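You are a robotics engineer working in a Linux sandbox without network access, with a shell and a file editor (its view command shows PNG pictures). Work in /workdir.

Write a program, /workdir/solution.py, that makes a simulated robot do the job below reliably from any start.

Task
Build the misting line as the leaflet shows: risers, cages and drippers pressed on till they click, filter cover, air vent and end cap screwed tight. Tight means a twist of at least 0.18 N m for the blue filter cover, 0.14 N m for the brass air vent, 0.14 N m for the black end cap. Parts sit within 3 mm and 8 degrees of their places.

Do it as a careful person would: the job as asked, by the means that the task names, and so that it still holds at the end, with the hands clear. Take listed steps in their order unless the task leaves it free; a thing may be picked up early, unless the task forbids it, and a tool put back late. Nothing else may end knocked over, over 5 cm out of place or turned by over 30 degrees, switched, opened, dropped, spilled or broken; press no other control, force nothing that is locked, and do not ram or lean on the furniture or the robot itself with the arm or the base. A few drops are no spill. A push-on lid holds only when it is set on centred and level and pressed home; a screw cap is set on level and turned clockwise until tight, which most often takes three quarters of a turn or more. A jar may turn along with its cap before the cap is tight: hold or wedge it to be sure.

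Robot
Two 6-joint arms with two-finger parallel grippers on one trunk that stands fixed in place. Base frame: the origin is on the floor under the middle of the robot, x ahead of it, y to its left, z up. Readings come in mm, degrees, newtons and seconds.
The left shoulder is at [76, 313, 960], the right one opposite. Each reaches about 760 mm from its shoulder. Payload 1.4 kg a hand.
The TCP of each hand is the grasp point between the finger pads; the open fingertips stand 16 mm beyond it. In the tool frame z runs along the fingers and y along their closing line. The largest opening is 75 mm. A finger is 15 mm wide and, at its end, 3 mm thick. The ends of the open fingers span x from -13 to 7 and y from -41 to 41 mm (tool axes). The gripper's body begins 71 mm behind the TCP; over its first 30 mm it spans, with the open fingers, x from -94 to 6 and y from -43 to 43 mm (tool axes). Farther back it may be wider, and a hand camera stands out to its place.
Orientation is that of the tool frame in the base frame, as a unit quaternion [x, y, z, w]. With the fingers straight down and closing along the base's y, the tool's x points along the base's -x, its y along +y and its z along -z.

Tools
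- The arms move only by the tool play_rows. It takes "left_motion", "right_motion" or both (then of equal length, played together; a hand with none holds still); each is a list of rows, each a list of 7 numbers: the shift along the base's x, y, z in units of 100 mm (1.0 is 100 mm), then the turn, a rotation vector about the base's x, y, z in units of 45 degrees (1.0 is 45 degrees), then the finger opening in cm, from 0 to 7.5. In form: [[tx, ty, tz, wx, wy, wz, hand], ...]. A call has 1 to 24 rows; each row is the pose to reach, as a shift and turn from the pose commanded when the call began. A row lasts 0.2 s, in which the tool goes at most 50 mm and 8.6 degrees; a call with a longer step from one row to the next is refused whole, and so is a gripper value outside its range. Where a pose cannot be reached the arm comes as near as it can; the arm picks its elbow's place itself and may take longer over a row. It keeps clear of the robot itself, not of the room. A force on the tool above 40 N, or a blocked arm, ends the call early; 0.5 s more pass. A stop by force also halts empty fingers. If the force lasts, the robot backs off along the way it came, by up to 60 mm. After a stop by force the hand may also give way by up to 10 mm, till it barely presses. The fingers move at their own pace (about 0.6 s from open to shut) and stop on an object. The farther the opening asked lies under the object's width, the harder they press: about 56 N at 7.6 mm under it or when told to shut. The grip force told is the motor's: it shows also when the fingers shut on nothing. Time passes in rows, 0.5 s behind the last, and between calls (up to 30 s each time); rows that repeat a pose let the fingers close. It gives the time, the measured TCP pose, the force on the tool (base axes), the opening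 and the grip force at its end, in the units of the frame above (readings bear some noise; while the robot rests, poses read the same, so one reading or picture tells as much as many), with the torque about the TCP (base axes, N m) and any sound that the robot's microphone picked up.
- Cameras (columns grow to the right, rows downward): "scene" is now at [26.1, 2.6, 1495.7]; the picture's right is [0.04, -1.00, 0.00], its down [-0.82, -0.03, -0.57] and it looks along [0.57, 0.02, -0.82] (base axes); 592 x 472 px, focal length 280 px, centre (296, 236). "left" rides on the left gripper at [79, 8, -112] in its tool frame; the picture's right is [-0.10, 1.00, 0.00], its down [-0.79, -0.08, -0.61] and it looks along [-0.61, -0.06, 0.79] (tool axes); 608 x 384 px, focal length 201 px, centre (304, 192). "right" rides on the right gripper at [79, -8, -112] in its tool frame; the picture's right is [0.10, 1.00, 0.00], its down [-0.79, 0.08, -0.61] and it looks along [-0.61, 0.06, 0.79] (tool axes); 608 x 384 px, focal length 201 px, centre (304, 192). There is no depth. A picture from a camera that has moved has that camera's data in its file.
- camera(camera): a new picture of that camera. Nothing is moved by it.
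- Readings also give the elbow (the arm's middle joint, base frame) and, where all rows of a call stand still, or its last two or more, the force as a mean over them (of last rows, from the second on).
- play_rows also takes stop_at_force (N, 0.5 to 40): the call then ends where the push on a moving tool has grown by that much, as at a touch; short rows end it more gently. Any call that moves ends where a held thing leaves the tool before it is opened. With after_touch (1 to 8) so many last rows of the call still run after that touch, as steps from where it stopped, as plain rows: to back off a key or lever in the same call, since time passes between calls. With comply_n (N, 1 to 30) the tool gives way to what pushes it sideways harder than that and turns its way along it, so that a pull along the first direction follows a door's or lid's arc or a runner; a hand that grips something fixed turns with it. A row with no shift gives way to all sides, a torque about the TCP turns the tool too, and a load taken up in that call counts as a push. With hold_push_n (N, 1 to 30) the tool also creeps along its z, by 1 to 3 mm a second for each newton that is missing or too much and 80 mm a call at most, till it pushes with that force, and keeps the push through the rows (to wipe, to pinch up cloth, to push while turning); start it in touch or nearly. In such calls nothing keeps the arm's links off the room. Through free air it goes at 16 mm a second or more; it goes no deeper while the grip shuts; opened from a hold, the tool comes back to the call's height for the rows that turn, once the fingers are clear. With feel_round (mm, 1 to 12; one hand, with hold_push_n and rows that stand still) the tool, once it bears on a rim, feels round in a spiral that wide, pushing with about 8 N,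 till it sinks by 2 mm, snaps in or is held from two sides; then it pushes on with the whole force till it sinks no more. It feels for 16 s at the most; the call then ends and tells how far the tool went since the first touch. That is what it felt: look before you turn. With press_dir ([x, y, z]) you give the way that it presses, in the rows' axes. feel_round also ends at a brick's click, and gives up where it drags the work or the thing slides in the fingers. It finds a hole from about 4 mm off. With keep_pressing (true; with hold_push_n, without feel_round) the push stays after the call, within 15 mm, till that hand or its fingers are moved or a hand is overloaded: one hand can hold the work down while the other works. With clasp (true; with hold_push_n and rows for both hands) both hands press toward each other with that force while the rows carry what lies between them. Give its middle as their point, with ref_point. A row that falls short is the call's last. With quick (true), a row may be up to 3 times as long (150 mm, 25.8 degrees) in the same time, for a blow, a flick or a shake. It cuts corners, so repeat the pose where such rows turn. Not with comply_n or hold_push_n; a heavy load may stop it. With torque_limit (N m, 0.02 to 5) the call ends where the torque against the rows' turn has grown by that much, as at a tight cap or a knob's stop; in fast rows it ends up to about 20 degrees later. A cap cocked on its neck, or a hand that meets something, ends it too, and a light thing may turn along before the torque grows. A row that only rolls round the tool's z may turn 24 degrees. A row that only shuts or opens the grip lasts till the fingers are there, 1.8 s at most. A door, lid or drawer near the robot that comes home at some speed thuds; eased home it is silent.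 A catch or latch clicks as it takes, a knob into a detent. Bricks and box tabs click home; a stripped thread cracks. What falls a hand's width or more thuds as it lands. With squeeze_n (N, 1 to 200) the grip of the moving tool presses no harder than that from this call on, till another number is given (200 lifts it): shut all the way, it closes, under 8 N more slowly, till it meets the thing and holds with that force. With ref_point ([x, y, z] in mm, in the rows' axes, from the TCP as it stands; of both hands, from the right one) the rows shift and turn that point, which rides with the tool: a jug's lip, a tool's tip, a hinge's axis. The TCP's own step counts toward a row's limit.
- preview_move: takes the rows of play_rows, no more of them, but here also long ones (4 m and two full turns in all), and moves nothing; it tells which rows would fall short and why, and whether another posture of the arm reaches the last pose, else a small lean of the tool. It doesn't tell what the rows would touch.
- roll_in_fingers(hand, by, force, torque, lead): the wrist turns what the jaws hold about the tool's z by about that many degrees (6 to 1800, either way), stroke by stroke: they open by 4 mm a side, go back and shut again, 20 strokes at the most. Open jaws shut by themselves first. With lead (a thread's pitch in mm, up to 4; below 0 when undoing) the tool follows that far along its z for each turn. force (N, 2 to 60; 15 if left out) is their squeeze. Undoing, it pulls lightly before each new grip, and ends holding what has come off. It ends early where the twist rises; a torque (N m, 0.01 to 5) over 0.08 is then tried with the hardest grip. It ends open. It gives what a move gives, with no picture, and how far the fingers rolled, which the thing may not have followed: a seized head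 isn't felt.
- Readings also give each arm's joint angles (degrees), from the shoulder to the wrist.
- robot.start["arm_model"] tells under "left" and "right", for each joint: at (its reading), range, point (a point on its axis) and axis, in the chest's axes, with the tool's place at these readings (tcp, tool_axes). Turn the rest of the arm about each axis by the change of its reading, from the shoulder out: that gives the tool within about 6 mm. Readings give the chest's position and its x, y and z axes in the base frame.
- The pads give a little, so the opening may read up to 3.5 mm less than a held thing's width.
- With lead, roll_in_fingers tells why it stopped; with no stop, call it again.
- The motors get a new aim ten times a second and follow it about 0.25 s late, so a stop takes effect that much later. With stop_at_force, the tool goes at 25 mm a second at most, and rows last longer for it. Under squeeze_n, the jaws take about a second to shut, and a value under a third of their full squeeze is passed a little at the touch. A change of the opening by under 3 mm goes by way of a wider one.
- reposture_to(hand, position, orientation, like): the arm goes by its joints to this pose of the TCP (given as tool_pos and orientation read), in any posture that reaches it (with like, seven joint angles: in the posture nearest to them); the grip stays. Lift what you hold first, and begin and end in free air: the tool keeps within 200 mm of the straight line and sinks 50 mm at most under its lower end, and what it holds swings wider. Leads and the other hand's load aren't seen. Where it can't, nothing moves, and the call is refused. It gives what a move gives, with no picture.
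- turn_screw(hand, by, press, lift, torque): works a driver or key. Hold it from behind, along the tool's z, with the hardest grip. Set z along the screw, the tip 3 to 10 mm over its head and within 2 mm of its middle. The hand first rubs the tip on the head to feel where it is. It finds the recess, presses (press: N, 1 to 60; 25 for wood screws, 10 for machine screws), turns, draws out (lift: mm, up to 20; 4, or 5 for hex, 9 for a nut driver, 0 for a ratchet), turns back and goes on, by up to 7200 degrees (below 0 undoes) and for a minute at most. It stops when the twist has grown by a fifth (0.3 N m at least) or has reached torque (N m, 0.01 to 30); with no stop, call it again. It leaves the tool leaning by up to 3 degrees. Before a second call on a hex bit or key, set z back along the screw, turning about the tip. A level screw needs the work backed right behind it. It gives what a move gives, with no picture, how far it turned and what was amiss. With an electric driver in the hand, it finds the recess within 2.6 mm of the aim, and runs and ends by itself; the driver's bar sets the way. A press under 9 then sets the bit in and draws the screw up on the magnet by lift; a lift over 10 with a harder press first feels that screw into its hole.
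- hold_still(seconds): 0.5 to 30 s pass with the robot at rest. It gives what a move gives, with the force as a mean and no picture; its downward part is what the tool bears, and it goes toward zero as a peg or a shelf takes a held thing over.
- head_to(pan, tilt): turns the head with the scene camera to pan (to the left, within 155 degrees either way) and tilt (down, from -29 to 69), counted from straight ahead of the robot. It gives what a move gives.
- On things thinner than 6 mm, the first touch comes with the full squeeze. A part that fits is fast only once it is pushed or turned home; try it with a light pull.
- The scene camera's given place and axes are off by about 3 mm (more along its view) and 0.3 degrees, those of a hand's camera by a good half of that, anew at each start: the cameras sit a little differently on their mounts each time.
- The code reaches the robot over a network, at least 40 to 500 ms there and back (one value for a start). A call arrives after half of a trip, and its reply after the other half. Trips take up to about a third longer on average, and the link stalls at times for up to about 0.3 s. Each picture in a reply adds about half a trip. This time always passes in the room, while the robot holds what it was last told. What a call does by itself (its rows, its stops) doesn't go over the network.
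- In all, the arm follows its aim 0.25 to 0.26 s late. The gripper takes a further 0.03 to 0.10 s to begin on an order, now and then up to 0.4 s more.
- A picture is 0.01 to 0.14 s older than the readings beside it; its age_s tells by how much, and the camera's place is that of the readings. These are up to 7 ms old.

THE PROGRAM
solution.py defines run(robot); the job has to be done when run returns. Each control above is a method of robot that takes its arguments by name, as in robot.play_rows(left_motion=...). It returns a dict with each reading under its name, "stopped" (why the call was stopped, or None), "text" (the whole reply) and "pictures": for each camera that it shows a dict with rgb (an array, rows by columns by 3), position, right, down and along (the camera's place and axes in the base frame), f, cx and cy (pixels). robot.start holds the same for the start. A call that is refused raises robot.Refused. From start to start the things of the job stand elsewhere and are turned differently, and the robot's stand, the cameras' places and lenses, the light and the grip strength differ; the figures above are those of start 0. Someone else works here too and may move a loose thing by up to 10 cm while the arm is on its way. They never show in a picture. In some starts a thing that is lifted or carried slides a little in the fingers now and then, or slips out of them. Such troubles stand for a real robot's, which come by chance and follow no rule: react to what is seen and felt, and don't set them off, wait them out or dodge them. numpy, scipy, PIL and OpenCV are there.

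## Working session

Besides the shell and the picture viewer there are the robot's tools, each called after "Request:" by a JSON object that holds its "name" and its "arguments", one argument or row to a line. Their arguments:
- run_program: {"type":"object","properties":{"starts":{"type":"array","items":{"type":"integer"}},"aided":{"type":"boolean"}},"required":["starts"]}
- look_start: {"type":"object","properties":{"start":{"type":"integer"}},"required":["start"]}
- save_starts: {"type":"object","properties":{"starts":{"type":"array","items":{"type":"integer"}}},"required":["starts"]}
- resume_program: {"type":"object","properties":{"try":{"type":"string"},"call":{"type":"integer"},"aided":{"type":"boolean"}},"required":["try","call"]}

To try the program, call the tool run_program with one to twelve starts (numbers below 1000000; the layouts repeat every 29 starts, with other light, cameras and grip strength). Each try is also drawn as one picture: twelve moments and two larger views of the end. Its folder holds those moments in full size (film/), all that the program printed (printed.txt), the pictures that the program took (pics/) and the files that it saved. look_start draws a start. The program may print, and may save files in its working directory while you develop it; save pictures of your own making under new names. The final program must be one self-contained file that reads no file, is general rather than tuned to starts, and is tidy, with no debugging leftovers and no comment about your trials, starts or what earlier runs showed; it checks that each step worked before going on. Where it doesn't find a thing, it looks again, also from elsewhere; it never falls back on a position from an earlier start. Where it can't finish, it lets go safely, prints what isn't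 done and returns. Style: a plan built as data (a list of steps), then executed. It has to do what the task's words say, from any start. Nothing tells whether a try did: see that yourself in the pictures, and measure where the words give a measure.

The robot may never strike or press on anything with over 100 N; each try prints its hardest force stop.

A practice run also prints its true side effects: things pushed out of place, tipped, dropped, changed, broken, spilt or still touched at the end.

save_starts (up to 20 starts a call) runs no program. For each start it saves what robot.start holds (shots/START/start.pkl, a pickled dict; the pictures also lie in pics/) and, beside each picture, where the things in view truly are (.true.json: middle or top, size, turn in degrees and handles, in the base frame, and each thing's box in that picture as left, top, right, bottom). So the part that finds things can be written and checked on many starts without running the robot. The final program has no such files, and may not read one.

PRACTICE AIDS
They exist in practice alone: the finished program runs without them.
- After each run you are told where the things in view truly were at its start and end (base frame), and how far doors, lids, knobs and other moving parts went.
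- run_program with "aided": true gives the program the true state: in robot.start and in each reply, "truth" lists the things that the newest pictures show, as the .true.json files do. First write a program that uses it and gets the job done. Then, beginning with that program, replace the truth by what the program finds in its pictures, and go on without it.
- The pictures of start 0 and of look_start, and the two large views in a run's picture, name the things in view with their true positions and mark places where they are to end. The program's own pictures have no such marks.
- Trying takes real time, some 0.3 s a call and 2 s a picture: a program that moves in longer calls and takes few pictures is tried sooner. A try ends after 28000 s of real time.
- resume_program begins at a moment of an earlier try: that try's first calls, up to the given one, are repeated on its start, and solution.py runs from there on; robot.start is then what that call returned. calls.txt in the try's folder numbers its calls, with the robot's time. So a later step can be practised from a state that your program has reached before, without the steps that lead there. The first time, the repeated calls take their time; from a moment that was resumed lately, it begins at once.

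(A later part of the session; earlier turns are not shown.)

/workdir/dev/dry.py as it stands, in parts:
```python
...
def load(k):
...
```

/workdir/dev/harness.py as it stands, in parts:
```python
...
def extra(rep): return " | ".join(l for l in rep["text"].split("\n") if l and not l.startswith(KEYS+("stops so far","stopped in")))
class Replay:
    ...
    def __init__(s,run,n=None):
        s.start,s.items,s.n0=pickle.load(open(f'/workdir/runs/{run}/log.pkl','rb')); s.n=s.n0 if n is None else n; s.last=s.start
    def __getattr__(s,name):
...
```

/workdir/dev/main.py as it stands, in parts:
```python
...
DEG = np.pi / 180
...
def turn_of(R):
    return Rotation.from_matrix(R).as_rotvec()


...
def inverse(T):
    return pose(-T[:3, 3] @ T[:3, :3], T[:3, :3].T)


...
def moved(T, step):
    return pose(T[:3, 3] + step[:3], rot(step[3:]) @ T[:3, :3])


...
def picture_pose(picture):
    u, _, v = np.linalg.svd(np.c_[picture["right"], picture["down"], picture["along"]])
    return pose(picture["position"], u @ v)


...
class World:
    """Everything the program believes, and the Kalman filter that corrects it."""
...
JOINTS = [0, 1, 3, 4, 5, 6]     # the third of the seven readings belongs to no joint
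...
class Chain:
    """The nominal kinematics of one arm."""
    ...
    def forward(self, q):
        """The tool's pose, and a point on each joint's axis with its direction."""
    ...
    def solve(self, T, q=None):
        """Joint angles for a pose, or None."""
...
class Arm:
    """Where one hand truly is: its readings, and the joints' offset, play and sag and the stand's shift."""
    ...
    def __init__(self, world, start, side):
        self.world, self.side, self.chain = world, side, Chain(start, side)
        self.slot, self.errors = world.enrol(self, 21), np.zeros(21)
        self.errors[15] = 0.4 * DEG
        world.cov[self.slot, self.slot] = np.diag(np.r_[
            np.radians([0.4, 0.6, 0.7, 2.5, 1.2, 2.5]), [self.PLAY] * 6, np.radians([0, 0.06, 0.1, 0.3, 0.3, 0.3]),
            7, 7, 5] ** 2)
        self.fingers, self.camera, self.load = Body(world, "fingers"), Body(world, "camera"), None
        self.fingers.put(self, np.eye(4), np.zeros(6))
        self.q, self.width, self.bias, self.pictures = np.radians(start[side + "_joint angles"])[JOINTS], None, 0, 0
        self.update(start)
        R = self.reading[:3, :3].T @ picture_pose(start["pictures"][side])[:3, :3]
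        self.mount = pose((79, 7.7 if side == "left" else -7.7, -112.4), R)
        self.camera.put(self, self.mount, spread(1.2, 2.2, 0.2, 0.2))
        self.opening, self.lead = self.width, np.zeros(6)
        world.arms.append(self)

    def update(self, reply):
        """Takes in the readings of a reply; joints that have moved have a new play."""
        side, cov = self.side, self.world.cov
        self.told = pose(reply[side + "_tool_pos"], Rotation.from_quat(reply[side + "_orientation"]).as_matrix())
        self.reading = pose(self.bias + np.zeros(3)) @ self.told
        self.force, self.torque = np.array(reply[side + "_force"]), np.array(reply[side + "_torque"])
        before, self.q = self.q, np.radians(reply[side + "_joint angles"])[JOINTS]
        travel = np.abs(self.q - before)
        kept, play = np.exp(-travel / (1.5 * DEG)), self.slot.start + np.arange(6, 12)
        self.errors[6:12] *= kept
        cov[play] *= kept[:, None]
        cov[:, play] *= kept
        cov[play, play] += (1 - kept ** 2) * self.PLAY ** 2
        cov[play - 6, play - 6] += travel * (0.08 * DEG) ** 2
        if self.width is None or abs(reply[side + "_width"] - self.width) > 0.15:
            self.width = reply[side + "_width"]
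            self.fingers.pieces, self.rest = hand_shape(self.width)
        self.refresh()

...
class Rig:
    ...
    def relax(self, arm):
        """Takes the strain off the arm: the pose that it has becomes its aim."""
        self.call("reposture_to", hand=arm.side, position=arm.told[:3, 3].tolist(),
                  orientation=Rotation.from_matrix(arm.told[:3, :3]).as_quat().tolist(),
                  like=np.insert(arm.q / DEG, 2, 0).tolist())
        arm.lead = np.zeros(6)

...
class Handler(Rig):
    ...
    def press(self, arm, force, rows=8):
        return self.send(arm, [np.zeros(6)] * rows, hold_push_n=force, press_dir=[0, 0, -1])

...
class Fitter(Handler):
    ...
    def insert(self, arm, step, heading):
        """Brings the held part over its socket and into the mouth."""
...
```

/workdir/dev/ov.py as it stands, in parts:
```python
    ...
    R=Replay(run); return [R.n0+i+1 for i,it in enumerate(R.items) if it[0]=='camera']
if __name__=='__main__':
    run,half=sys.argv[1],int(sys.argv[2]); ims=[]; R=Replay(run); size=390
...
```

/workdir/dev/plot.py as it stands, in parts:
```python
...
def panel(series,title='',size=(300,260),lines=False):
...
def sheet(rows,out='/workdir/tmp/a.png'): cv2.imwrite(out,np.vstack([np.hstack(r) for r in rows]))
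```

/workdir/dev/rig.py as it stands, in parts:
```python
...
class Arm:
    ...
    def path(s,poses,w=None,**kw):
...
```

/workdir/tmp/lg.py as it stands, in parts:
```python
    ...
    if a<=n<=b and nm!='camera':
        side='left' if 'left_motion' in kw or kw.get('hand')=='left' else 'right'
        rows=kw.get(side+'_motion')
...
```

View /workdir/tmp/a.png

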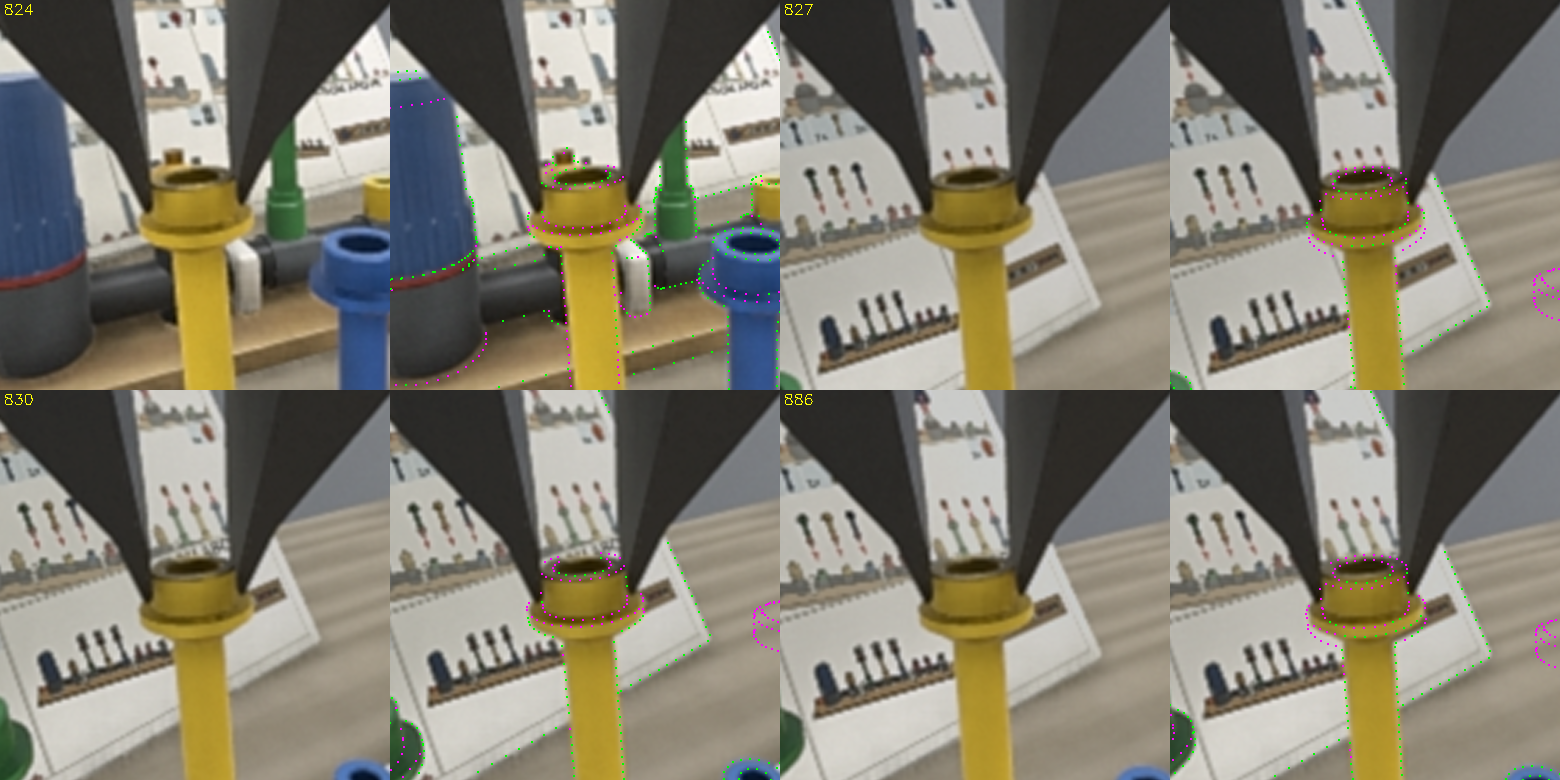

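```bash
cd /workdir/dev; cat > jlog.py <<'E'
"""per-joint command and response: jlog.py RUN a b"""
from harness import *
from main import *
def series(run):
    st,items,n0=pickle.load(open(f'/workdir/runs/{run}/log.pkl','rb'))
    ch={s:Chain(st,s) for s in('left','right')}; last=st; out=[]
    Q=lambda r,s: np.radians(r[s+'_joint angles'])[JOINTS]
    cmd={s:Q(st,s) for s in ch}; ok={s:False for s in ch}
    for i,(nm,kw,rep) in enumerate(items):
        if not rep or 't' not in rep or nm=='head_to': continue
        s=kw.get('hand') or ('left' if 'left_motion' in kw else 'right'); c0=cmd[s]; q0=Q(last,s); q=Q(rep,s); rows=None
        if nm=='reposture_to': cmd[s]=q0; ok[s]=True
        else:
            rows=np.array(kw[s+'_motion'])[:,:6]*np.r_[[100]*3,[45*DEG]*3]; T=ch[s].forward(c0)[0]
            c=ch[s].solve(moved(T,rows[-1]),q); cmd[s]=q if c is None else c
            if rep['stopped']: cmd[s]=q; ok[s]=True
            elif 'hold_push_n' in kw or c is None: cmd[s]=q; ok[s]=False
        out.append(dict(n=n0+i+1,nm=nm,s=s,c0=c0,c1=cmd[s],q0=q0,q1=q,ok=ok[s],rows=rows,kw=kw,rep=rep,ch=ch[s],last=last)); last=rep
    return out
if __name__=='__main__':
    f=lambda v:' '.join(f'{x:5.2f}' for x in np.degrees(v))
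    for d in series(sys.argv[1]):
        if int(sys.argv[2])<=d['n']<=int(sys.argv[3]): print(d['n'],d['nm'][:4],0 if d['rows'] is None else len(d['rows']),'dc',f(d['c1']-d['c0']),'| dq',f(d['q1']-d['q0']),'| lag',f(d['c1']-d['q1']),np.subtract(d['rep'][d['s']+'_tool_pos'],d['last'][d['s']+'_tool_pos']))
E
python3 jlog.py 021_start0 640 657; python3 jlog.py 021_start0 962 979;  python3 jlog.py 021_start0 286 309
```

```text
641 play 4 dc -0.15  1.34  2.80 -3.44 -0.28  0.08 | dq  0.00  0.00  3.90 -4.50 -0.10  0.40 | lag -0.20  0.33 -0.54  0.33  0.02 -0.16 [  1.7   0.6 -16.7]
642 play 4 dc -0.02  0.15  0.09 -0.08 -0.09 -0.12 | dq  0.00  0.10  0.30 -0.50  0.00 -0.10 | lag -0.22  0.38 -0.75  0.75 -0.08 -0.18 [ 0.4  0.1 -2.1]
643 play 4 dc -0.01  0.09 -0.05  0.16 -0.09 -0.07 | dq -0.10  0.40 -0.90  0.90 -0.20  0.00 | lag -0.13  0.07  0.10  0.01  0.03 -0.25 [ 0.  -0.8  0.8]
644 play 4 dc  0.05  0.01  0.22 -0.14 -0.04 -0.04 | dq  0.00  0.20 -0.40  0.00  0.10  0.00 | lag -0.09 -0.12  0.72 -0.13 -0.11 -0.30 [ 0.5  1.  -0.1]
645 play 4 dc  0.01 -0.11  0.43 -0.17 -0.03 -0.08 | dq  0.00 -0.20  1.50 -0.80 -0.10 -0.20 | lag -0.08 -0.03 -0.34  0.50 -0.04 -0.18 [-2.  -0.8 -5.7]
646 play 4 dc -0.01  0.08 -0.52  0.39 -0.06  0.00 | dq  0.00  0.00 -0.40  0.50  0.00  0.00 | lag -0.09  0.05 -0.46  0.39 -0.10 -0.18 [-0.7  0.   1.8]
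647 play 4 dc -0.02  0.20 -0.51  0.21 -0.06 -0.02 | dq  0.00  0.10 -1.20  0.50  0.00  0.00 | lag -0.11  0.15  0.23  0.10 -0.16 -0.20 [2.6 0.8 4.3]
648 play 4 dc -0.01 -0.08  0.40 -0.18 -0.05  0.01 | dq  0.00  0.10  0.80 -0.30  0.00  0.00 | lag -0.12 -0.03 -0.17  0.23 -0.21 -0.19 [-2.3 -0.8 -5.1]
650 play 4 dc  0.05  0.33 -0.63  0.21 -0.02  0.04 | dq  0.00  0.10 -0.60  0.20  0.00  0.00 | lag -0.07  0.20 -0.20  0.23 -0.23 -0.14 [1.4 0.7 2.6]
651 play 4 dc  0.03  0.13 -0.22  0.06 -0.04  0.04 | dq  0.10  0.60 -1.20  0.50  0.00  0.00 | lag -0.14 -0.27  0.77 -0.21 -0.27 -0.10 [1.8 1.4 0.6]
652 play 4 dc  0.00 -0.39  0.81 -0.41 -0.02  0.01 | dq  0.00  0.10  0.20  0.00  0.00  0.00 | lag -0.13 -0.76  1.38 -0.62 -0.29 -0.09 [-0.9 -0.6 -1.7]
653 play 4 dc -0.00 -0.26  0.54 -0.32 -0.11 -0.02 | dq  0.00 -0.40  1.60 -1.30 -0.30  0.00 | lag -0.14 -0.62  0.32  0.36 -0.10 -0.12 [-1.3  0.1 -4.7]
654 play 4 dc  0.00 -0.01 -0.36  0.35  0.05 -0.02 | dq -0.10 -0.10  0.00  0.20  0.00  0.00 | lag -0.03 -0.53 -0.04  0.51 -0.05 -0.14 [-0.5 -0.3  0.8]
655 play 4 dc  0.01  0.18 -0.63  0.44  0.05 -0.01 | dq  0.00  0.00 -0.60  0.80  0.00  0.00 | lag -0.02 -0.35 -0.07  0.15  0.00 -0.15 [-0.3 -0.4  2.6]
656 play 4 dc  0.01  0.22 -0.39  0.09  0.02 -0.01 | dq  0.10  0.20 -1.40  0.70  0.00  0.00 | lag -0.11 -0.33  0.94 -0.46  0.02 -0.16 [2.6 1.3 5.9]
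657 play 5 dc -0.00  1.71 -0.00 -0.00 -0.00  0.00 | dq  0.00  1.40  1.00 -1.40  0.10  0.00 | lag -0.11 -0.02 -0.06  0.93 -0.08 -0.15 [ -1.7  -0.3 -17.9]
963 play 5 dc  0.00  1.58 -16.14 15.56  0.00 -0.00 | dq -0.10 -0.30 -14.50 14.40 -0.10 -0.20 | lag -0.08  1.14 -1.92  1.51 -0.08  0.15 [ 0.2 -1.1 67. ]
964 play 13 dc -19.26  0.10  0.71 -2.28 -1.07  0.28 | dq -19.10  1.30  0.10 -1.40 -0.90  0.50 | lag -0.24 -0.06 -1.31  0.63 -0.25 -0.07 [ 124.5 -161.9  -11.2]
966 play 4 dc -0.12 -0.96  5.12 -4.45 -0.09 -0.32 | dq -0.20 -0.70  4.40 -4.10  0.00  0.00 | lag -0.16 -0.32 -0.59  0.28 -0.34 -0.39 [  1.5  -0.9 -13.6]
967 play 4 dc  0.01 -0.16  0.81 -0.63 -0.07 -0.14 | dq  0.00 -0.10  0.80 -0.60  0.00  0.00 | lag -0.15 -0.38 -0.58  0.26 -0.40 -0.54 [-0.5 -0.2 -1.8]
968 play 4 dc  0.01 -0.00  0.32 -0.29 -0.07 -0.15 | dq  0.10 -0.20  0.10 -0.10  0.00 -0.40 | lag -0.25 -0.18 -0.36  0.07 -0.47 -0.28 [0.2 0.4 0.9]
969 play 4 dc -0.00 -0.03  0.44 -0.34 -0.04 -0.01 | dq -0.10  0.00  0.70 -0.60  0.00  0.00 | lag -0.15 -0.21 -0.63  0.33 -0.51 -0.30 [ 0.  -0.3 -2.7]
971 play 4 dc  0.06 -0.28  0.64 -0.57  0.01  0.08 | dq  0.10  0.00  0.00  0.00 -0.10  0.00 | lag -0.19 -0.49  0.02 -0.24 -0.40 -0.22 [-0.2  0.  -0.5]
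972 play 4 dc  0.03 -0.28  0.62 -0.50 -0.04  0.05 | dq  0.00 -0.40  1.20 -1.10  0.10  0.00 | lag -0.15 -0.38 -0.56  0.36 -0.54 -0.16 [ 0.1  0.5 -1.1]
973 play 4 dc  0.01 -0.07  0.14 -0.01 -0.04  0.05 | dq  0.00 -0.10  0.00  0.00  0.00  0.00 | lag -0.14 -0.35 -0.42  0.35 -0.58 -0.11 [0.  0.  0.2]
974 play 4 dc  0.01 -0.07  0.13 -0.02 -0.04  0.05 | dq  0.00 -0.20  0.50 -0.20 -0.10  0.00 | lag -0.13 -0.22 -0.79  0.53 -0.52 -0.07 [-0.9 -0.8 -0.4]
975 play 4 dc  0.03  0.15 -0.25  0.10 -0.02  0.05 | dq  0.00 -0.10  0.00  0.10  0.00  0.00 | lag -0.10  0.03 -1.04  0.53 -0.54 -0.01 [0.  0.5 1.2]
976 play 4 dc -0.00  0.11 -0.19  0.09 -0.04  0.03 | dq  0.00  0.00 -0.30  0.10  0.00  0.00 | lag -0.10  0.14 -0.93  0.52 -0.59  0.02 [0.3 0.  1.3]
977 play 4 dc  0.01  0.04  0.05 -0.10 -0.04  0.05 | dq  0.00  0.10 -0.40  0.10 -0.10  0.00 | lag -0.09  0.08 -0.48  0.32 -0.53  0.07 [0.7 1.  2.4]
978 play 5 dc -0.00  1.27  0.12 -0.05 -0.00  0.00 | dq -0.10  0.80  0.20 -0.30 -0.10  0.10 | lag  0.01  0.55 -0.56  0.57 -0.43 -0.03 [ -0.1  -0.9 -10.1]
979 play 5 dc -0.00  0.41  0.02 -0.01 -0.00  0.00 | dq  0.10  0.20  0.90 -0.70  0.00  0.00 | lag -0.09  0.77 -1.44  1.26 -0.43 -0.03 [-0.4  0.1 -5.6]
286 repo 0 dc  0.26 -0.97  2.24 -2.92  0.98 -0.46 | dq  0.00  0.20 -0.30  0.10  0.20  0.00 | lag  0.00 -0.20  0.30 -0.10 -0.20  0.00 [ 0.6 -0.4 -0.3]
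287 play 3 dc  0.00 -0.01  0.01 -0.01  0.00 -0.00 | dq  0.00 -0.10  0.70 -0.30 -0.10  0.00 | lag  0.00 -0.11 -0.39  0.19 -0.10 -0.00 [-1.9  0.3 -2.7]
288 play 19 dc -11.25  6.62 -12.79  8.70 -58.90 -120.28 | dq -11.20  4.70 -12.60  5.40 -58.70 -120.00 | lag -0.05  1.81 -0.58  3.50 -0.30 -0.28 [ 18.8 -14.2  17.2]
289 play 4 dc  0.08 -2.90  7.41 -2.98  0.05  0.03 | dq  0.10 -1.30  7.10 -1.70  0.10 -0.50 | lag -0.07  0.21 -0.27  2.22 -0.34  0.24 [-17.3  -1.9 -23.7]
290 play 4 dc  0.03  0.38 -1.47  0.99 -0.01  0.22 | dq -0.10  0.70 -1.60  1.30  0.00  0.10 | lag  0.05 -0.11 -0.14  1.91 -0.35  0.36 [-0.1 -0.3  0.5]
291 play 4 dc  0.06  0.17 -0.98  0.59  0.03  0.14 | dq  0.10  0.80 -2.60  1.70  0.10  0.00 | lag  0.01 -0.74  1.48  0.80 -0.43  0.51 [0.9 0.1 3.7]
292 play 4 dc  0.04 -0.26  0.30 -0.28 -0.04  0.14 | dq  0.00 -1.00  2.30 -1.50  0.00  0.30 | lag  0.05  0.01 -0.51  2.02 -0.46  0.35 [-0.6  0.6 -0.1]
293 play 4 dc  0.01  0.25 -0.75  0.40 -0.02 -0.04 | dq  0.00 -0.20  0.00  0.20  0.00  0.00 | lag  0.06  0.46 -1.26  2.22 -0.48  0.32 [-0.5 -0.1  1.2]
294 play 4 dc  0.02  0.42 -0.94  0.40  0.02 -0.02 | dq  0.00  1.10 -2.90  1.90  0.00  0.10 | lag  0.08 -0.22  0.70  0.72 -0.46  0.20 [1.3 0.1 3.1]
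295 play 4 dc  0.01 -0.22  0.70 -0.60 -0.05 -0.09 | dq  0.00  0.30  0.00 -0.30  0.00  0.00 | lag  0.09 -0.74  1.39  0.42 -0.51  0.10 [ 0.1 -0.2 -2.4]
296 play 3 dc  0.00 -0.00  0.00 -0.00  0.00  0.00 | dq -0.10 -0.40  1.00 -1.40  0.10 -0.20 | lag  0.19 -0.34  0.39  1.82 -0.61  0.30 [ 3.7 -0.5 -0.4]
297 play 24 dc 10.46 -11.81 23.64 -18.82 56.11 113.95 | dq 10.80 -12.20 25.20 -20.50 56.90 111.00 | lag -0.16  0.05 -1.16  3.50 -1.39  3.26 [-6.2 12.6  1.4]
298 play 2 dc  0.17  9.36 -19.58 16.52  1.85  7.05 | dq  0.20  8.90 -19.20 16.80  1.20 10.30 | lag -0.19  0.50 -1.54  3.22 -0.75  0.00 [4.1 3.9 2.1]
299 repo 0 dc  0.19 -0.50  1.54 -3.22  0.75 -0.00 | dq  0.00  0.60 -0.70  0.50  0.00 -0.10 | lag  0.00 -0.60  0.70 -0.50  0.00  0.10 [-0.9 -0.6 -2.5]
300 play 3 dc -0.00 -0.01  0.02 -0.01 -0.00  0.00 | dq -0.10 -0.30  0.90 -0.60 -0.10 -0.10 | lag  0.10 -0.31 -0.18  0.09  0.10  0.20 [-0.2 -0.3 -1.3]
301 play 19 dc -11.05  3.81 -7.15  5.22 -58.86 -121.07 | dq -10.90  2.10 -7.60  3.00 -58.50 -120.90 | lag -0.05  1.40  0.26  2.31 -0.26  0.03 [ 13.2 -13.3  18.4]
302 play 4 dc  0.06 -1.92  5.52 -2.17  0.10 -0.01 | dq  0.00  0.00  4.20 -0.40  0.10 -0.20 | lag  0.01 -0.52  1.58  0.54 -0.26  0.22 [-15.   -1.9 -23.5]
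303 play 4 dc  0.05  0.30 -1.23  0.80  0.10  0.07 | dq  0.10  0.40 -1.30  0.90  0.10 -0.10 | lag -0.03 -0.62  1.65  0.44 -0.26  0.39 [0.7 0.2 2. ]
304 play 4 dc  0.03  0.00 -0.39  0.23  0.05  0.13 | dq  0.00  0.20 -0.40  0.30  0.00  0.00 | lag -0.00 -0.82  1.65  0.37 -0.21  0.52 [-0.2 -0.1  0.5]
305 play 4 dc  0.03 -0.00 -0.31  0.13  0.02  0.07 | dq  0.00  0.00 -0.10  0.20  0.00  0.00 | lag  0.03 -0.82  1.44  0.30 -0.19  0.59 [0.  0.1 1. ]
306 play 4 dc  0.02 -0.00 -0.20  0.02  0.02  0.06 | dq  0.10 -0.30  0.20 -0.10  0.10  0.40 | lag -0.05 -0.53  1.04  0.43 -0.28  0.25 [-0.1  0.7  1. ]
307 play 4 dc -0.03  0.03 -0.17 -0.00 -0.01 -0.06 | dq -0.10  0.10 -0.30  0.20  0.10  0.00 | lag  0.02 -0.60  1.17  0.22 -0.38  0.20 [ 0.1 -0.2  0.5]
308 play 4 dc -0.00  0.15 -0.35  0.11  0.02 -0.09 | dq  0.00  0.40 -0.60  0.20  0.00 -0.10 | lag  0.02 -0.85  1.43  0.13 -0.36  0.20 [ 0.5 -0.1 -0.4]
309 play 3 dc  0.00 -0.00  0.00 -0.00  0.00  0.00 | dq -0.10 -0.50  1.00 -1.40  0.50  0.00 | lag  0.12 -0.35  0.43  1.53 -0.86  0.20 [ 3.4 -2.1 -0.2]
```

```bash
cd /workdir/dev; python3 - <<'E'
from jlog import *
S=[d for r in('021_start0','021_start1') for d in series(r)]
# cartesian view of small free moves
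for d in S:
    if d['n'] in range(641,657) and d['rep']['t']>1100 and d['rep']['t']<1300 and d['s']=='right' and d['rows'] is not None:
        s=d['s']; R=lambda r:Rotation.from_quat(r[s+'_orientation']).as_matrix()
        print(d['n'],d['rows'][-1]*[1,1,1,57.3,57.3,57.3],np.subtract(d['rep'][s+'_tool_pos'],d['last'][s+'_tool_pos']),np.degrees(turn_of(R(d['rep'])@R(d['last']).T)),d['rep'][s+'_force'],round(d['rep']['t']-d['last']['t'],1),d['q1'][1:4]/DEG)
    if d['n']>700: break
E
sed -n '649,653p' ../runs/021_start0/calls.txt
```

```text
641 [  0.26  -0.66 -24.93  -0.02   0.75  -0.05] [  1.7   0.6 -16.7] [ 0.52 -0.28 -0.33] [-2.0, -0.2, -0.3] 1.8 [61.2 45.9 37.6]
642 [-0.3  -0.12 -1.93 -0.06  0.15  0.14] [ 0.4  0.1 -2.1] [-0.02 -0.11  0.1 ] [-0.1, 0.1, 0.0] 1.4 [61.3 46.2 37.1]
643 [-0.55 -0.18 -0.88 -0.05  0.2   0.1 ] [ 0.  -0.8  0.8] [-0.04  0.25 -0.01] [-0.3, 0.7, 1.8] 1.5 [61.7 45.3 38. ]
644 [-0.59  0.37 -1.27 -0.03  0.1   0.1 ] [ 0.5  1.  -0.1] [ 0.13 -0.09  0.03] [1.0, 0.9, -0.6] 1.4 [61.9 44.9 38. ]
645 [-0.88 -0.25 -1.2  -0.08  0.13  0.09] [-2.  -0.8 -5.7] [-0.35  0.38  0.17] [0.7, 0.4, -0.4] 1.5 [61.7 46.4 37.2]
646 [ 0.42  0.27  1.65  0.06 -0.02  0.02] [-0.7  0.   1.8] [-0.02  0.14 -0.01] [-0.7, 0.0, -0.6] 1.5 [61.7 46.  37.7]
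647 [ 0.88  0.27  0.75  0.07 -0.08  0.03] [2.6 0.8 4.3] [ 0.21 -0.59  0.04] [0.3, -0.4, -0.6] 1.4 [61.8 44.8 38.2]
648 [-0.8  -0.22 -1.39 -0.01  0.16  0.01] [-2.3 -0.8 -5.1] [-0.26  0.69  0.07] [0.8, -0.5, 0.3] 1.4 [61.9 45.6 37.9]
650 [ 0.86  0.96  0.18  0.07 -0.08  0.02] [1.4 0.7 2.6] [ 0.17 -0.34  0.03] [-0.9, -0.8, -0.4] 1.9 [62.  45.  38.1]
651 [ 0.24  0.65 -0.03  0.07 -0.02  0.02] [1.8 1.4 0.6] [ 0.13 -0.09  0.03] [-2.2, -1.0, -0.3] 1.5 [62.6 43.8 38.6]
652 [-0.94 -0.26 -0.28  0.02  0.02  0.01] [-0.9 -0.6 -1.7] [-0.22  0.19 -0.16] [1.2, 0.4, 0.1] 1.4 [62.7 44.  38.6]
653 [-0.52  0.05 -0.09  0.08 -0.01  0.08] [-1.3  0.1 -4.7] [0.27 0.16 0.22] [2.7, 1.5, 0.3] 1.4 [62.3 45.6 37.3]
654 [ 0.19 -0.05  1.67 -0.04 -0.03 -0.01] [-0.5 -0.3  0.8] [0. 0. 0.] [-0.7, -0.8, 0.6] 1.5 [62.2 45.6 37.5]
655 [ 0.55  0.15  1.27 -0.04 -0.03 -0.01] [-0.3 -0.4  2.6] [-0.13  0.12 -0.05] [-4.8, -2.5, -1.3] 1.4 [62.2 45.  38.3]
656 [ 0.74  0.4  -0.03  0.01 -0.08  0.01] [2.6 1.3 5.9] [ 0.19 -0.48  0.04] [-0.6, 0.0, 0.2] 1.4 [62.4 43.6 39. ]
649 1183.2 s camera
650 1184.9 s play_rows
651 1186.4 s play_rows
652 1187.8 s play_rows
653 1189.2 s play_rows
```

```bash
cd /workdir/dev; python3 - <<'E'
from harness import *
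from main import *
for run in ('021_start0','021_start1'):
    st,items,n0=pickle.load(open(f'/workdir/runs/{run}/log.pkl','rb'))
    w=World(); A={s:Arm(w,st,s) for s in('left','right')}; out={'left':[],'right':[]}
    for i,(nm,kw,rep) in enumerate(items):
        if nm=='camera' and kw['camera']!='scene' and items[i-1][0]=='play_rows':
            s=kw['camera']; p=items[i-1][2]; T=picture_pose(rep['pictures'][s])@inverse(A[s].mount)
            out[s].append(np.r_[T[:3,3]-p[s+'_tool_pos'],len(items[i-1][1].get(s+'_motion',[])),i+1])
    for s in out:
        o=np.array(out[s]); d=o[:,:3]-np.median(o[:,:3],axis=0); n=np.linalg.norm(d,axis=1)
        print(run,s,len(o),np.median(o[:,:3],axis=0),np.percentile(n,[25,50,75,90,100]))
        print('   small:',' '.join(f'{x:.1f}' for x in n[o[:,3]==4]))
E
sed -n 1,35p jfit.py
```

```text
021_start0 left 65 [-0.34  0.48  0.79] [0.19 0.3  0.4  0.66 2.06]
   small: 0.3 0.3 0.2 0.4 0.3 0.2 0.4 0.2 0.2 0.3 0.1 0.4 0.2 0.4 0.6
021_start0 right 43 [-0.04 -0.57 -0.73] [0.22 0.29 0.39 0.51 1.44]
   small: 0.3 0.3 0.4 0.6 0.2 0.4 0.6
021_start1 left 21 [ 0.2  -0.43  0.65] [0.24 0.32 0.58 0.8  1.14]
   small: 0.3 0.2 0.3 0.4 0.3 0.6
021_start1 right 22 [ 0.36  0.41 -0.81] [0.21 0.36 0.49 0.66 0.69]
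   small: 0.5 0.1 0.3 0.2 0.5 0.5 0.2 0.3 0.6 0.4 0.0 0.2 0.3
import sys; sys.path.insert(0,'/workdir/dev')
from harness import *
from main import *
def load(run):
    st,items,n0=pickle.load(open(f'/workdir/runs/{run}/log.pkl','rb'))
    return st,items,n0
def told(rep,side): return pose(rep[side+'_tool_pos'],Rotation.from_quat(rep[side+'_orientation']).as_matrix())
def series(st,items):
    out=[]
    for side in('left','right'):
        ch=Chain(st,side); q=np.radians(st[side+'_joint angles'])[JOINTS]; C=ch.forward(q)[0]; qc=q.copy(); valid=True
        for n,(nm,kw,rep) in enumerate(items):
            if nm!='play_rows' or side+'_motion' not in kw or rep is None: continue
            row=np.array(kw[side+'_motion'][-1]); C=moved(C,np.r_[row[:3]*100,row[3:6]*45*DEG])
            q0,q=q,np.radians(rep[side+'_joint angles'])[JOINTS]
            if 'hold_push_n' in kw: valid=False
            if rep['stopped']: C=ch.forward(q)[0]; valid=True; qc=q.copy(); print('reset',side,n+1); continue
            qc0=qc; qc=ch.solve(C,q)
            if qc is None: qc=qc0; valid=False
            if not valid: continue
            T,pts,ax=ch.forward(q); J=np.c_[np.cross(ax,T[:3,3]-pts)/1000,ax].T
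            tau=-J.T@np.r_[rep[side+'_force'],rep[side+'_torque']]
            out.append(dict(side=side,n=n+1,e=(qc-q)/DEG,tau=tau,dq=(q-q0)/DEG,dc=(qc-qc0)/DEG,q=q/DEG,wt=ch.weights(q)))
    return out
if __name__=='__main__':
    st,a,_=load('008_start6'); _,b,_=load('010_start6')
    S=series(st,a[:17]+b)+[s for s in series(st,a) if s['n']>17]
    for r in('007_start4','007_start19'):
        st,a,_=load(r); S+=series(st,a)
    from plot import *
    R=[[],[],[]]
    for j in range(6):
        D=[[np.array([x[k][j] for x in S if x['side']==side]) for k in('e','tau','dq','wt')] for side in('left','right')]
        R[0].append(panel([(e,t) for e,t,dq,wt in D],f'j{j} tau vs e',(260,260))); R[1].append(panel([(np.arcsinh(dq*5),e) for e,t,dq,wt in D],'e vs asinh 5dq',(260,260))); R[2].append(panel([(np.arcsinh(dq*5),t) for e,t,dq,wt in D],'tau vs asinh 5dq',(260,260)))
    sheet(R)
```

```bash
cd /workdir/dev; cat > ../tmp/q.py <<'E'
import sys; sys.path.insert(0,'/workdir/dev')
from jlog import *
from plot import *
def tau(d,rep,q):
    s=d['s']; T,pts,ax=d['ch'].forward(q); J=np.c_[np.cross(ax,T[:3,3]-pts)/1000,ax].T
    return -J.T@np.r_[rep[s+'_force'],rep[s+'_torque']]
S=[d for r in('021_start0','021_start1') for d in series(r)]
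S=[d for d in S if d['rows'] is not None and len(d['rows'])==4 and np.abs(d['rows'][-1][:3]).max()<3 and len(d['kw'])==1 and not d['rep']['stopped']]
print(len(S))
dq=np.degrees([d['q1']-d['q0'] for d in S]); dt=np.array([tau(d,d['rep'],d['q1'])-tau(d,d['last'],d['q0']) for d in S])
for dec in (None,3,2,1):
    dc=[]
    for d in S:
        r=d['rows'][-1]; u=np.r_[[100]*3,[45*DEG]*3]
        if dec: r=np.round(r/u,dec)*u
        T,pts,ax=d['ch'].forward(d['q1']); J=np.c_[np.cross(ax,T[:3,3]-pts),ax].T
        dc.append(np.linalg.solve(J,r)/DEG)
    dc=np.array(dc); o=[]
    for j in range(6):
        A=np.c_[dc[:,j],dt[:,j]]; x=np.linalg.lstsq(A,dq[:,j],rcond=None)[0]; o.append(f'{x[0]:.2f},{x[1]:.2f}:{np.std(dq[:,j]-A@x):.2f}/{dq[:,j].std():.2f}')
    print(dec,o)
    if dec is None: P=[[panel([(dc[:,j],dq[:,j])],f'j{j} dq vs dc',(380,380)) for j in range(4)],[panel([(np.array([tau(d,d['last'],d['q0'])[j] for d in S]),dq[:,j]-dc[:,j])],f'j{j} dq-dc vs tau before',(380,380)) for j in range(4)]]
sheet(P)
E
python3 ../tmp/q.py
```

```text
753
None ['1.16,0.01:0.07/0.10', '0.79,0.04:0.29/0.42', '0.99,-0.02:0.62/1.02', '0.97,-0.03:0.41/0.65', '0.77,-0.01:0.09/0.10', '0.88,0.03:0.09/0.10']
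3 ['1.16,0.01:0.07/0.10', '0.78,0.04:0.29/0.42', '0.98,-0.02:0.62/1.02', '0.95,-0.03:0.42/0.65', '0.72,-0.00:0.09/0.10', '0.85,0.05:0.09/0.10']
2 ['0.76,0.02:0.08/0.10', '0.62,0.02:0.31/0.42', '0.76,0.03:0.70/1.02', '0.72,-0.07:0.47/0.65', '0.39,-0.01:0.10/0.10', '0.49,0.07:0.10/0.10']
1 ['0.00,0.02:0.09/0.10', '0.00,-0.02:0.42/0.42', '0.00,0.13:1.02/1.02', '0.00,-0.16:0.65/0.65', '0.00,-0.02:0.10/0.10', '0.00,0.09:0.10/0.10']
```

View /workdir/tmp/a.png

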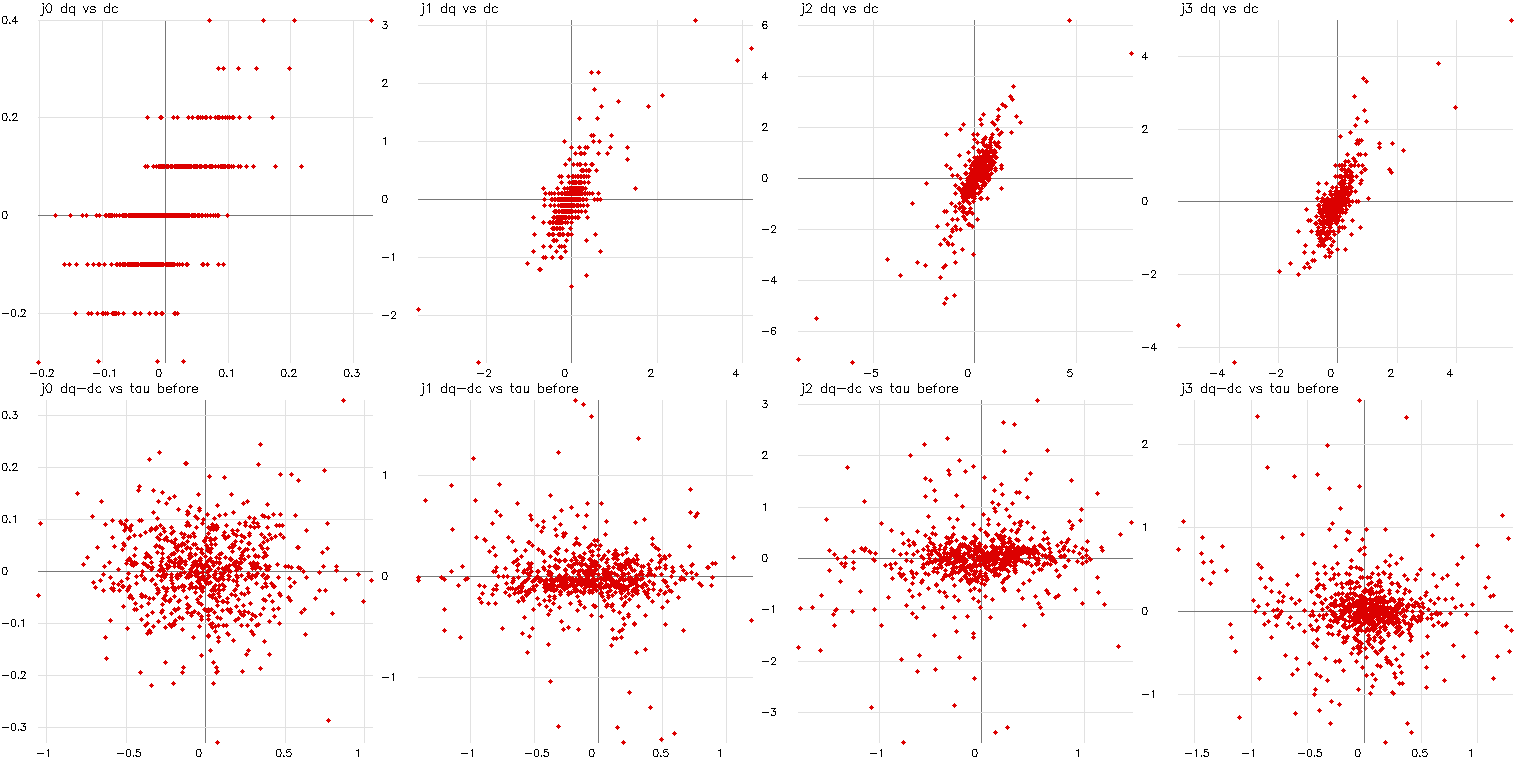

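```bash
cd /workdir/dev; cat >> ../tmp/q.py <<'E'
dc=[]
for d in S:
    T,pts,ax=d['ch'].forward(d['q1']); J=np.c_[np.cross(ax,T[:3,3]-pts),ax].T; dc.append(np.linalg.solve(J,d['rows'][-1])/DEG)
dc=np.array(dc); res=dq-dc; el=np.degrees([d['q1'][2] for d in S]); n=np.array([d['n'] for d in S]); side=np.array([d['s']=='left' for d in S])
k=np.flatnonzero(np.diff(n)==1)
print('autocorr',[np.corrcoef(res[k,j],res[k+1,j])[0,1].round(2) for j in range(6)]); print(np.corrcoef(res.T))
for a,b in((10,25),(25,35),(35,45),(45,55),(55,70),(70,120)):
    m=(el>a)&(el<=b); print(a,b,m.sum(),res[m].std(0),np.median(np.abs(res[m]),axis=0),dc[m].std(0)[:4])
sheet([[panel([(el[side],res[side,2]),(el[~side],res[~side,2])],'res2 vs elbow',(500,380)),panel([(res[:,2],res[:,1])],'res1 vs res2',(500,380)),panel([(res[:,2],res[:,3])],'res3 vs res2',(500,380))],
 [panel([(res[k,2],res[k+1,2])],'next res2 vs res2',(500,380)),panel([(dc[k,2],res[k+1,2])],'res2 vs previous dc',(500,380)),panel([(dc[:,2],res[:,2])],'res2 vs dc',(500,380))]])
E
python3 ../tmp/q.py | tail -14
```

```text
1 ['0.00,0.02:0.09/0.10', '0.00,-0.02:0.42/0.42', '0.00,0.13:1.02/1.02', '0.00,-0.16:0.65/0.65', '0.00,-0.02:0.10/0.10', '0.00,0.09:0.10/0.10']
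autocorr [-0.28, 0.2, -0.14, -0.06, 0.03, 0.02]
[[ 1.   -0.01 -0.01  0.01  0.32  0.13]
 [-0.01  1.   -0.75  0.69  0.01  0.12]
 [-0.01 -0.75  1.   -0.9  -0.02 -0.1 ]
 [ 0.01  0.69 -0.9   1.    0.03  0.13]
 [ 0.32  0.01 -0.02  0.03  1.    0.24]
 [ 0.13  0.12 -0.1   0.13  0.24  1.  ]]
10 25 25 [0.06 0.59 1.15 0.56 0.06 0.04] [0.05 0.41 1.1  0.48 0.05 0.03] [0.04 1.06 2.26 1.15]
25 35 115 [0.09 0.5  1.07 0.68 0.09 0.14] [0.06 0.36 0.72 0.38 0.05 0.07] [0.06 0.49 1.11 0.72]
35 45 52 [0.07 0.41 0.87 0.53 0.07 0.08] [0.04 0.18 0.35 0.3  0.04 0.03] [0.05 0.73 1.53 1.05]
45 55 56 [0.07 0.22 0.56 0.43 0.11 0.1 ] [0.04 0.15 0.37 0.25 0.06 0.05] [0.05 0.17 0.41 0.29]
55 70 80 [0.07 0.17 0.29 0.28 0.1  0.09] [0.04 0.1  0.16 0.15 0.06 0.03] [0.05 0.15 0.27 0.23]
70 120 400 [0.07 0.12 0.23 0.23 0.09 0.07] [0.04 0.09 0.14 0.11 0.04 0.03] [0.05 0.17 0.3  0.24]
```

View /workdir/tmp/a.png

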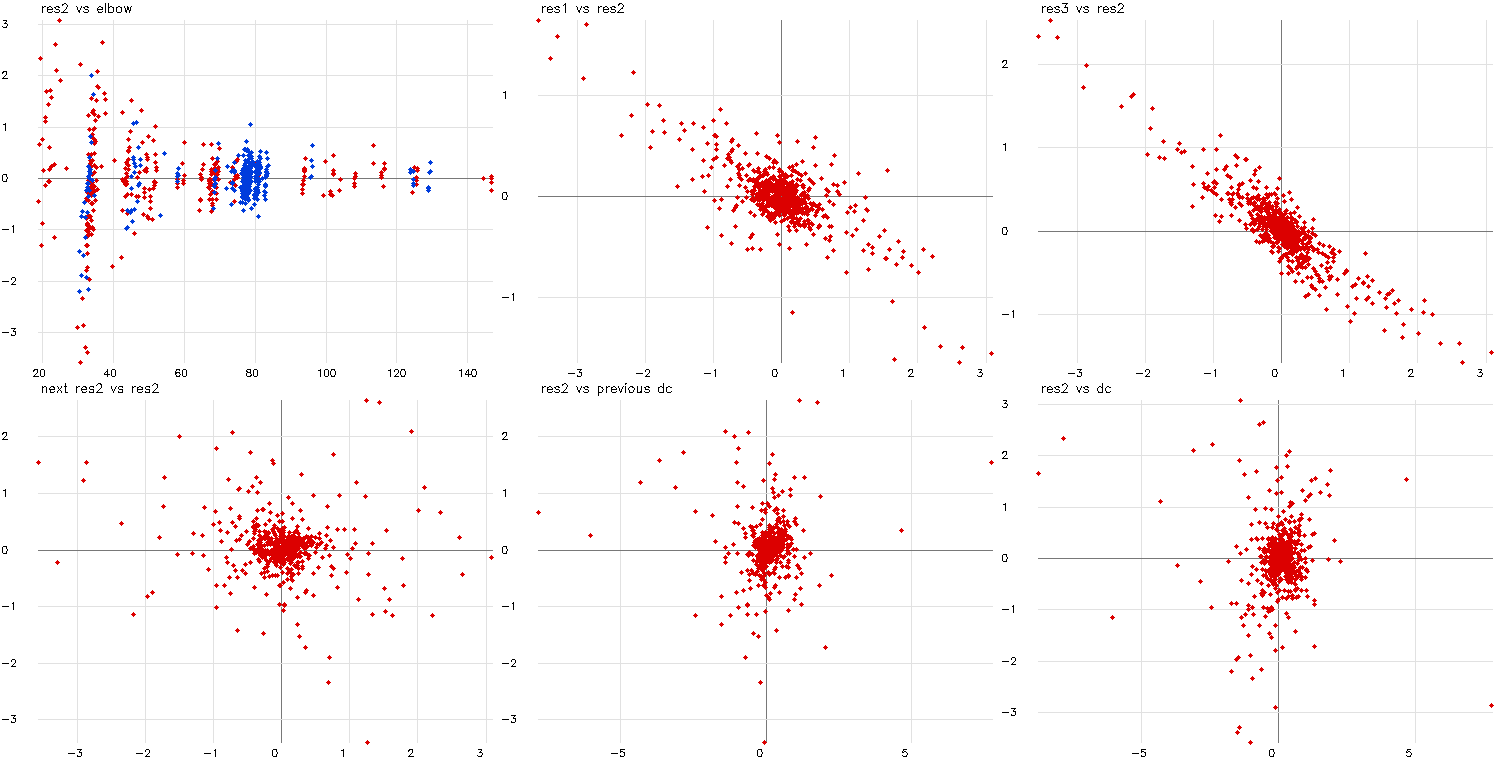

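```bash
cd /workdir/dev; cat > ../tmp/q2.py <<'E'
import sys; sys.path.insert(0,'/workdir/dev')
from jlog import *
S=series('021_start0')
for d in S:
    if 39<d['n']<49 or 74<d['n']<87 or 838<d['n']<858:
        s=d['s']; T,pts,ax=d['ch'].forward(d['q1']); J=np.c_[np.cross(ax,T[:3,3]-pts),ax].T
        tau=-(J*np.r_[[1e-3]*3,[1]*3][:,None]).T@np.r_[d['rep'][s+'_force'],d['rep'][s+'_torque']]
        if d['rows'] is None: print(d['n'],'relax',np.degrees(d['q1'][1:4])); continue
        print(d['n'],len(d['rows']),'cmd',np.degrees(d['c1'][1:4]),'q',np.degrees(d['q1'][1:4]),'dc',np.degrees(d['c1']-d['c0'])[1:4],'dq',np.degrees(d['q1']-d['q0'])[1:4],'tau',tau[1:4],round(d['rep']['t']-d['last']['t'],1),extra(d['rep']))
E
python3 ../tmp/q2.py
```

```text
41 4 cmd [48.83 74.63 19.78] q [48.6 74.5 20.2] dc [ 0.09 -0.06 -0.26] dq [ 0.2 -0.2  0. ] tau [ 0.27 -0.13 -0.2 ] 1.8 
42 4 cmd [48.86 74.68 19.44] q [48.8 74.1 20.2] dc [ 0.03  0.06 -0.34] dq [ 0.2 -0.4  0. ] tau [-0.27  0.26  0.31] 1.4 
43 4 cmd [48.7  75.05 19.08] q [48.8 74.5 19.7] dc [-0.16  0.36 -0.37] dq [ 0.   0.4 -0.5] tau [-0.13  0.24  0.23] 1.5 
44 4 cmd [48.59 75.23 18.93] q [48.8 74.7 19.6] dc [-0.11  0.18 -0.15] dq [ 0.   0.2 -0.1] tau [-0.09  0.21  0.2 ] 1.4 
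45 4 cmd [48.48 75.26 18.89] q [48.7 75.1 19. ] dc [-0.11  0.03 -0.05] dq [-0.1  0.4 -0.6] tau [0.19 0.66 0.49] 1.4 
46 4 cmd [48.36 75.2  19.  ] q [48.8 75.1 19. ] dc [-0.12 -0.06  0.11] dq [0.1 0.  0. ] tau [ 0.12 -0.02 -0.05] 1.5 
47 4 cmd [48.26 75.08 19.15] q [48.8 75.  19.2] dc [-0.1  -0.12  0.15] dq [ 0.  -0.1  0.2] tau [-0.24 -0.15 -0.02] 1.4 
48 5 cmd [49.68 75.07 19.15] q [49.6 74.5 19.3] dc [ 1.42 -0.01  0.01] dq [ 0.8 -0.5  0.1] tau [-0.42 -0.65 -0.43] 1.6 
75 4 cmd [46.35 64.41 33.91] q [45.9 64.9 33.8] dc [ 0.83  2.82 -3.  ] dq [ 0.4  3.4 -3.4] tau [0.1  0.1  0.05] 1.8 
76 4 cmd [46.42 64.34 33.78] q [46.  64.8 33.8] dc [ 0.08 -0.08 -0.14] dq [ 0.1 -0.1  0. ] tau [ 0.   -0.02 -0.02] 1.5 
77 4 cmd [46.42 64.36 33.57] q [46.2 64.2 34. ] dc [-0.01  0.03 -0.21] dq [ 0.2 -0.6  0.2] tau [-0.09 -0.52 -0.48] 1.4 
79 4 cmd [46.46 64.48 33.24] q [46.2 64.4 33.5] dc [ 0.04  0.12 -0.33] dq [ 0.   0.2 -0.5] tau [ 0.15 -0.09 -0.16] 1.8 
80 4 cmd [46.29 64.9  32.91] q [46.2 64.4 33.5] dc [-0.17  0.42 -0.33] dq [0. 0. 0.] tau [ 0.25 -0.04 -0.16] 1.5 
81 4 cmd [46.15 65.29 32.6 ] q [46.2 64.8 33.2] dc [-0.14  0.39 -0.32] dq [ 0.   0.4 -0.3] tau [ 0.43  0.16 -0.05] 1.4 
82 4 cmd [46.13 65.34 32.54] q [46.2 65.5 32.7] dc [-0.02  0.05 -0.05] dq [ 0.   0.7 -0.5] tau [0.16 0.31 0.22] 1.4 
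83 4 cmd [46.24 64.98 32.75] q [46.2 65.4 32.8] dc [ 0.1  -0.36  0.2 ] dq [ 0.  -0.1  0.1] tau [-0.37 -0.41 -0.23] 1.5 
84 4 cmd [46.36 64.61 32.93] q [46.2 65.2 32.9] dc [ 0.13 -0.37  0.18] dq [ 0.  -0.2  0.1] tau [-0.16 -0.06  0.01] 1.4 
85 4 cmd [46.44 64.44 33.01] q [46.3 64.6 33. ] dc [ 0.08 -0.17  0.08] dq [ 0.1 -0.6  0.1] tau [-0.25 -0.17 -0.07] 1.4 
86 5 cmd [48.   64.42 33.02] q [47.5 64.7 32.7] dc [ 1.56 -0.02  0.02] dq [ 1.2  0.1 -0.3] tau [0.72 0.56 0.22] 1.7 
839 relax [58.2 42.7 37.7]
840 4 cmd [57.27 42.91 37.7 ] q [58.1 42.6 38.1] dc [-0.83  0.01 -0.  ] dq [-0.1 -0.1  0.4] tau [-1.2  -1.51 -1.18] 1.5 
841 4 cmd [56.79 43.67 37.61] q [57.1 44.1 37.7] dc [-0.47  0.76 -0.09] dq [-1.   1.5 -0.4] tau [-0.42 -0.11  0.1 ] 1.4 
842 4 cmd [56.83 43.55 37.79] q [57.1 44.  37.7] dc [ 0.03 -0.12  0.18] dq [ 0.  -0.1  0. ] tau [-0.54 -0.29 -0.06] 1.4 
843 4 cmd [56.84 43.47 37.93] q [57.1 44.1 37.6] dc [ 0.02 -0.08  0.14] dq [ 0.   0.1 -0.1] tau [0.37 0.29 0.14] 1.5 
844 4 cmd [56.94 43.21 38.25] q [57.1 44.1 37.6] dc [ 0.1  -0.27  0.32] dq [0. 0. 0.] tau [-0.22 -0.09  0.02] 1.4 
845 4 cmd [57.03 42.95 38.57] q [57.3 42.3 38.9] dc [ 0.09 -0.25  0.31] dq [ 0.2 -1.8  1.3] tau [-0.54 -0.48 -0.29] 1.4 
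846 4 cmd [56.79 43.95 38.  ] q [57.4 43.2 38.5] dc [-0.24  0.99 -0.57] dq [ 0.1  0.9 -0.4] tau [-0.63 -0.89 -0.73] 1.6 
847 4 cmd [56.73 44.08 37.9 ] q [57.4 43.2 38.4] dc [-0.06  0.13 -0.1 ] dq [ 0.   0.  -0.1] tau [0.19 0.3  0.26] 1.4 
848 5 cmd [58.45 44.03 37.92] q [57.7 43.8 37.3] dc [ 1.73 -0.04  0.02] dq [ 0.3  0.6 -1.1] tau [1.87 1.27 0.47] 1.6 
849 5 cmd [58.93 43.99 37.93] q [58.  43.2 37.4] dc [ 0.48 -0.04  0.02] dq [ 0.3 -0.6  0.1] tau [1.43 0.85 0.21] 1.7 
850 relax [57.9 43.  37.6]
851 4 cmd [57.15 43.23 37.39] q [58.  42.9 37.9] dc [-0.85  0.03 -0.01] dq [ 0.1 -0.1  0.3] tau [-0.11 -0.63 -0.7 ] 1.4 
852 4 cmd [56.65 44.   37.32] q [57.2 44.2 37.3] dc [-0.5   0.77 -0.07] dq [-0.8  1.3 -0.6] tau [-0.38 -0.08  0.11] 1.5 
853 4 cmd [56.58 44.02 37.55] q [57.  43.9 37.7] dc [-0.08  0.02  0.23] dq [-0.2 -0.3  0.4] tau [-0.21 -0.26 -0.2 ] 1.4 
854 4 cmd [56.64 43.92 37.75] q [57.  43.7 37.9] dc [ 0.07 -0.1   0.2 ] dq [ 0.  -0.2  0.2] tau [-0.21 -0.47 -0.45] 1.5 
855 4 cmd [56.69 43.97 37.83] q [57.  44.  37.6] dc [0.04 0.05 0.08] dq [ 0.   0.3 -0.3] tau [0.23 0.24 0.17] 1.4 
856 4 cmd [56.75 43.79 38.07] q [56.9 43.7 38.3] dc [ 0.06 -0.18  0.24] dq [-0.1 -0.3  0.7] tau [-0.63 -0.51 -0.27] 1.4 
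857 4 cmd [57.   43.49 38.13] q [56.9 43.4 38.3] dc [ 0.25 -0.29  0.06] dq [ 0.  -0.3  0. ] tau [-0.47 -0.52 -0.37] 1.5 
```

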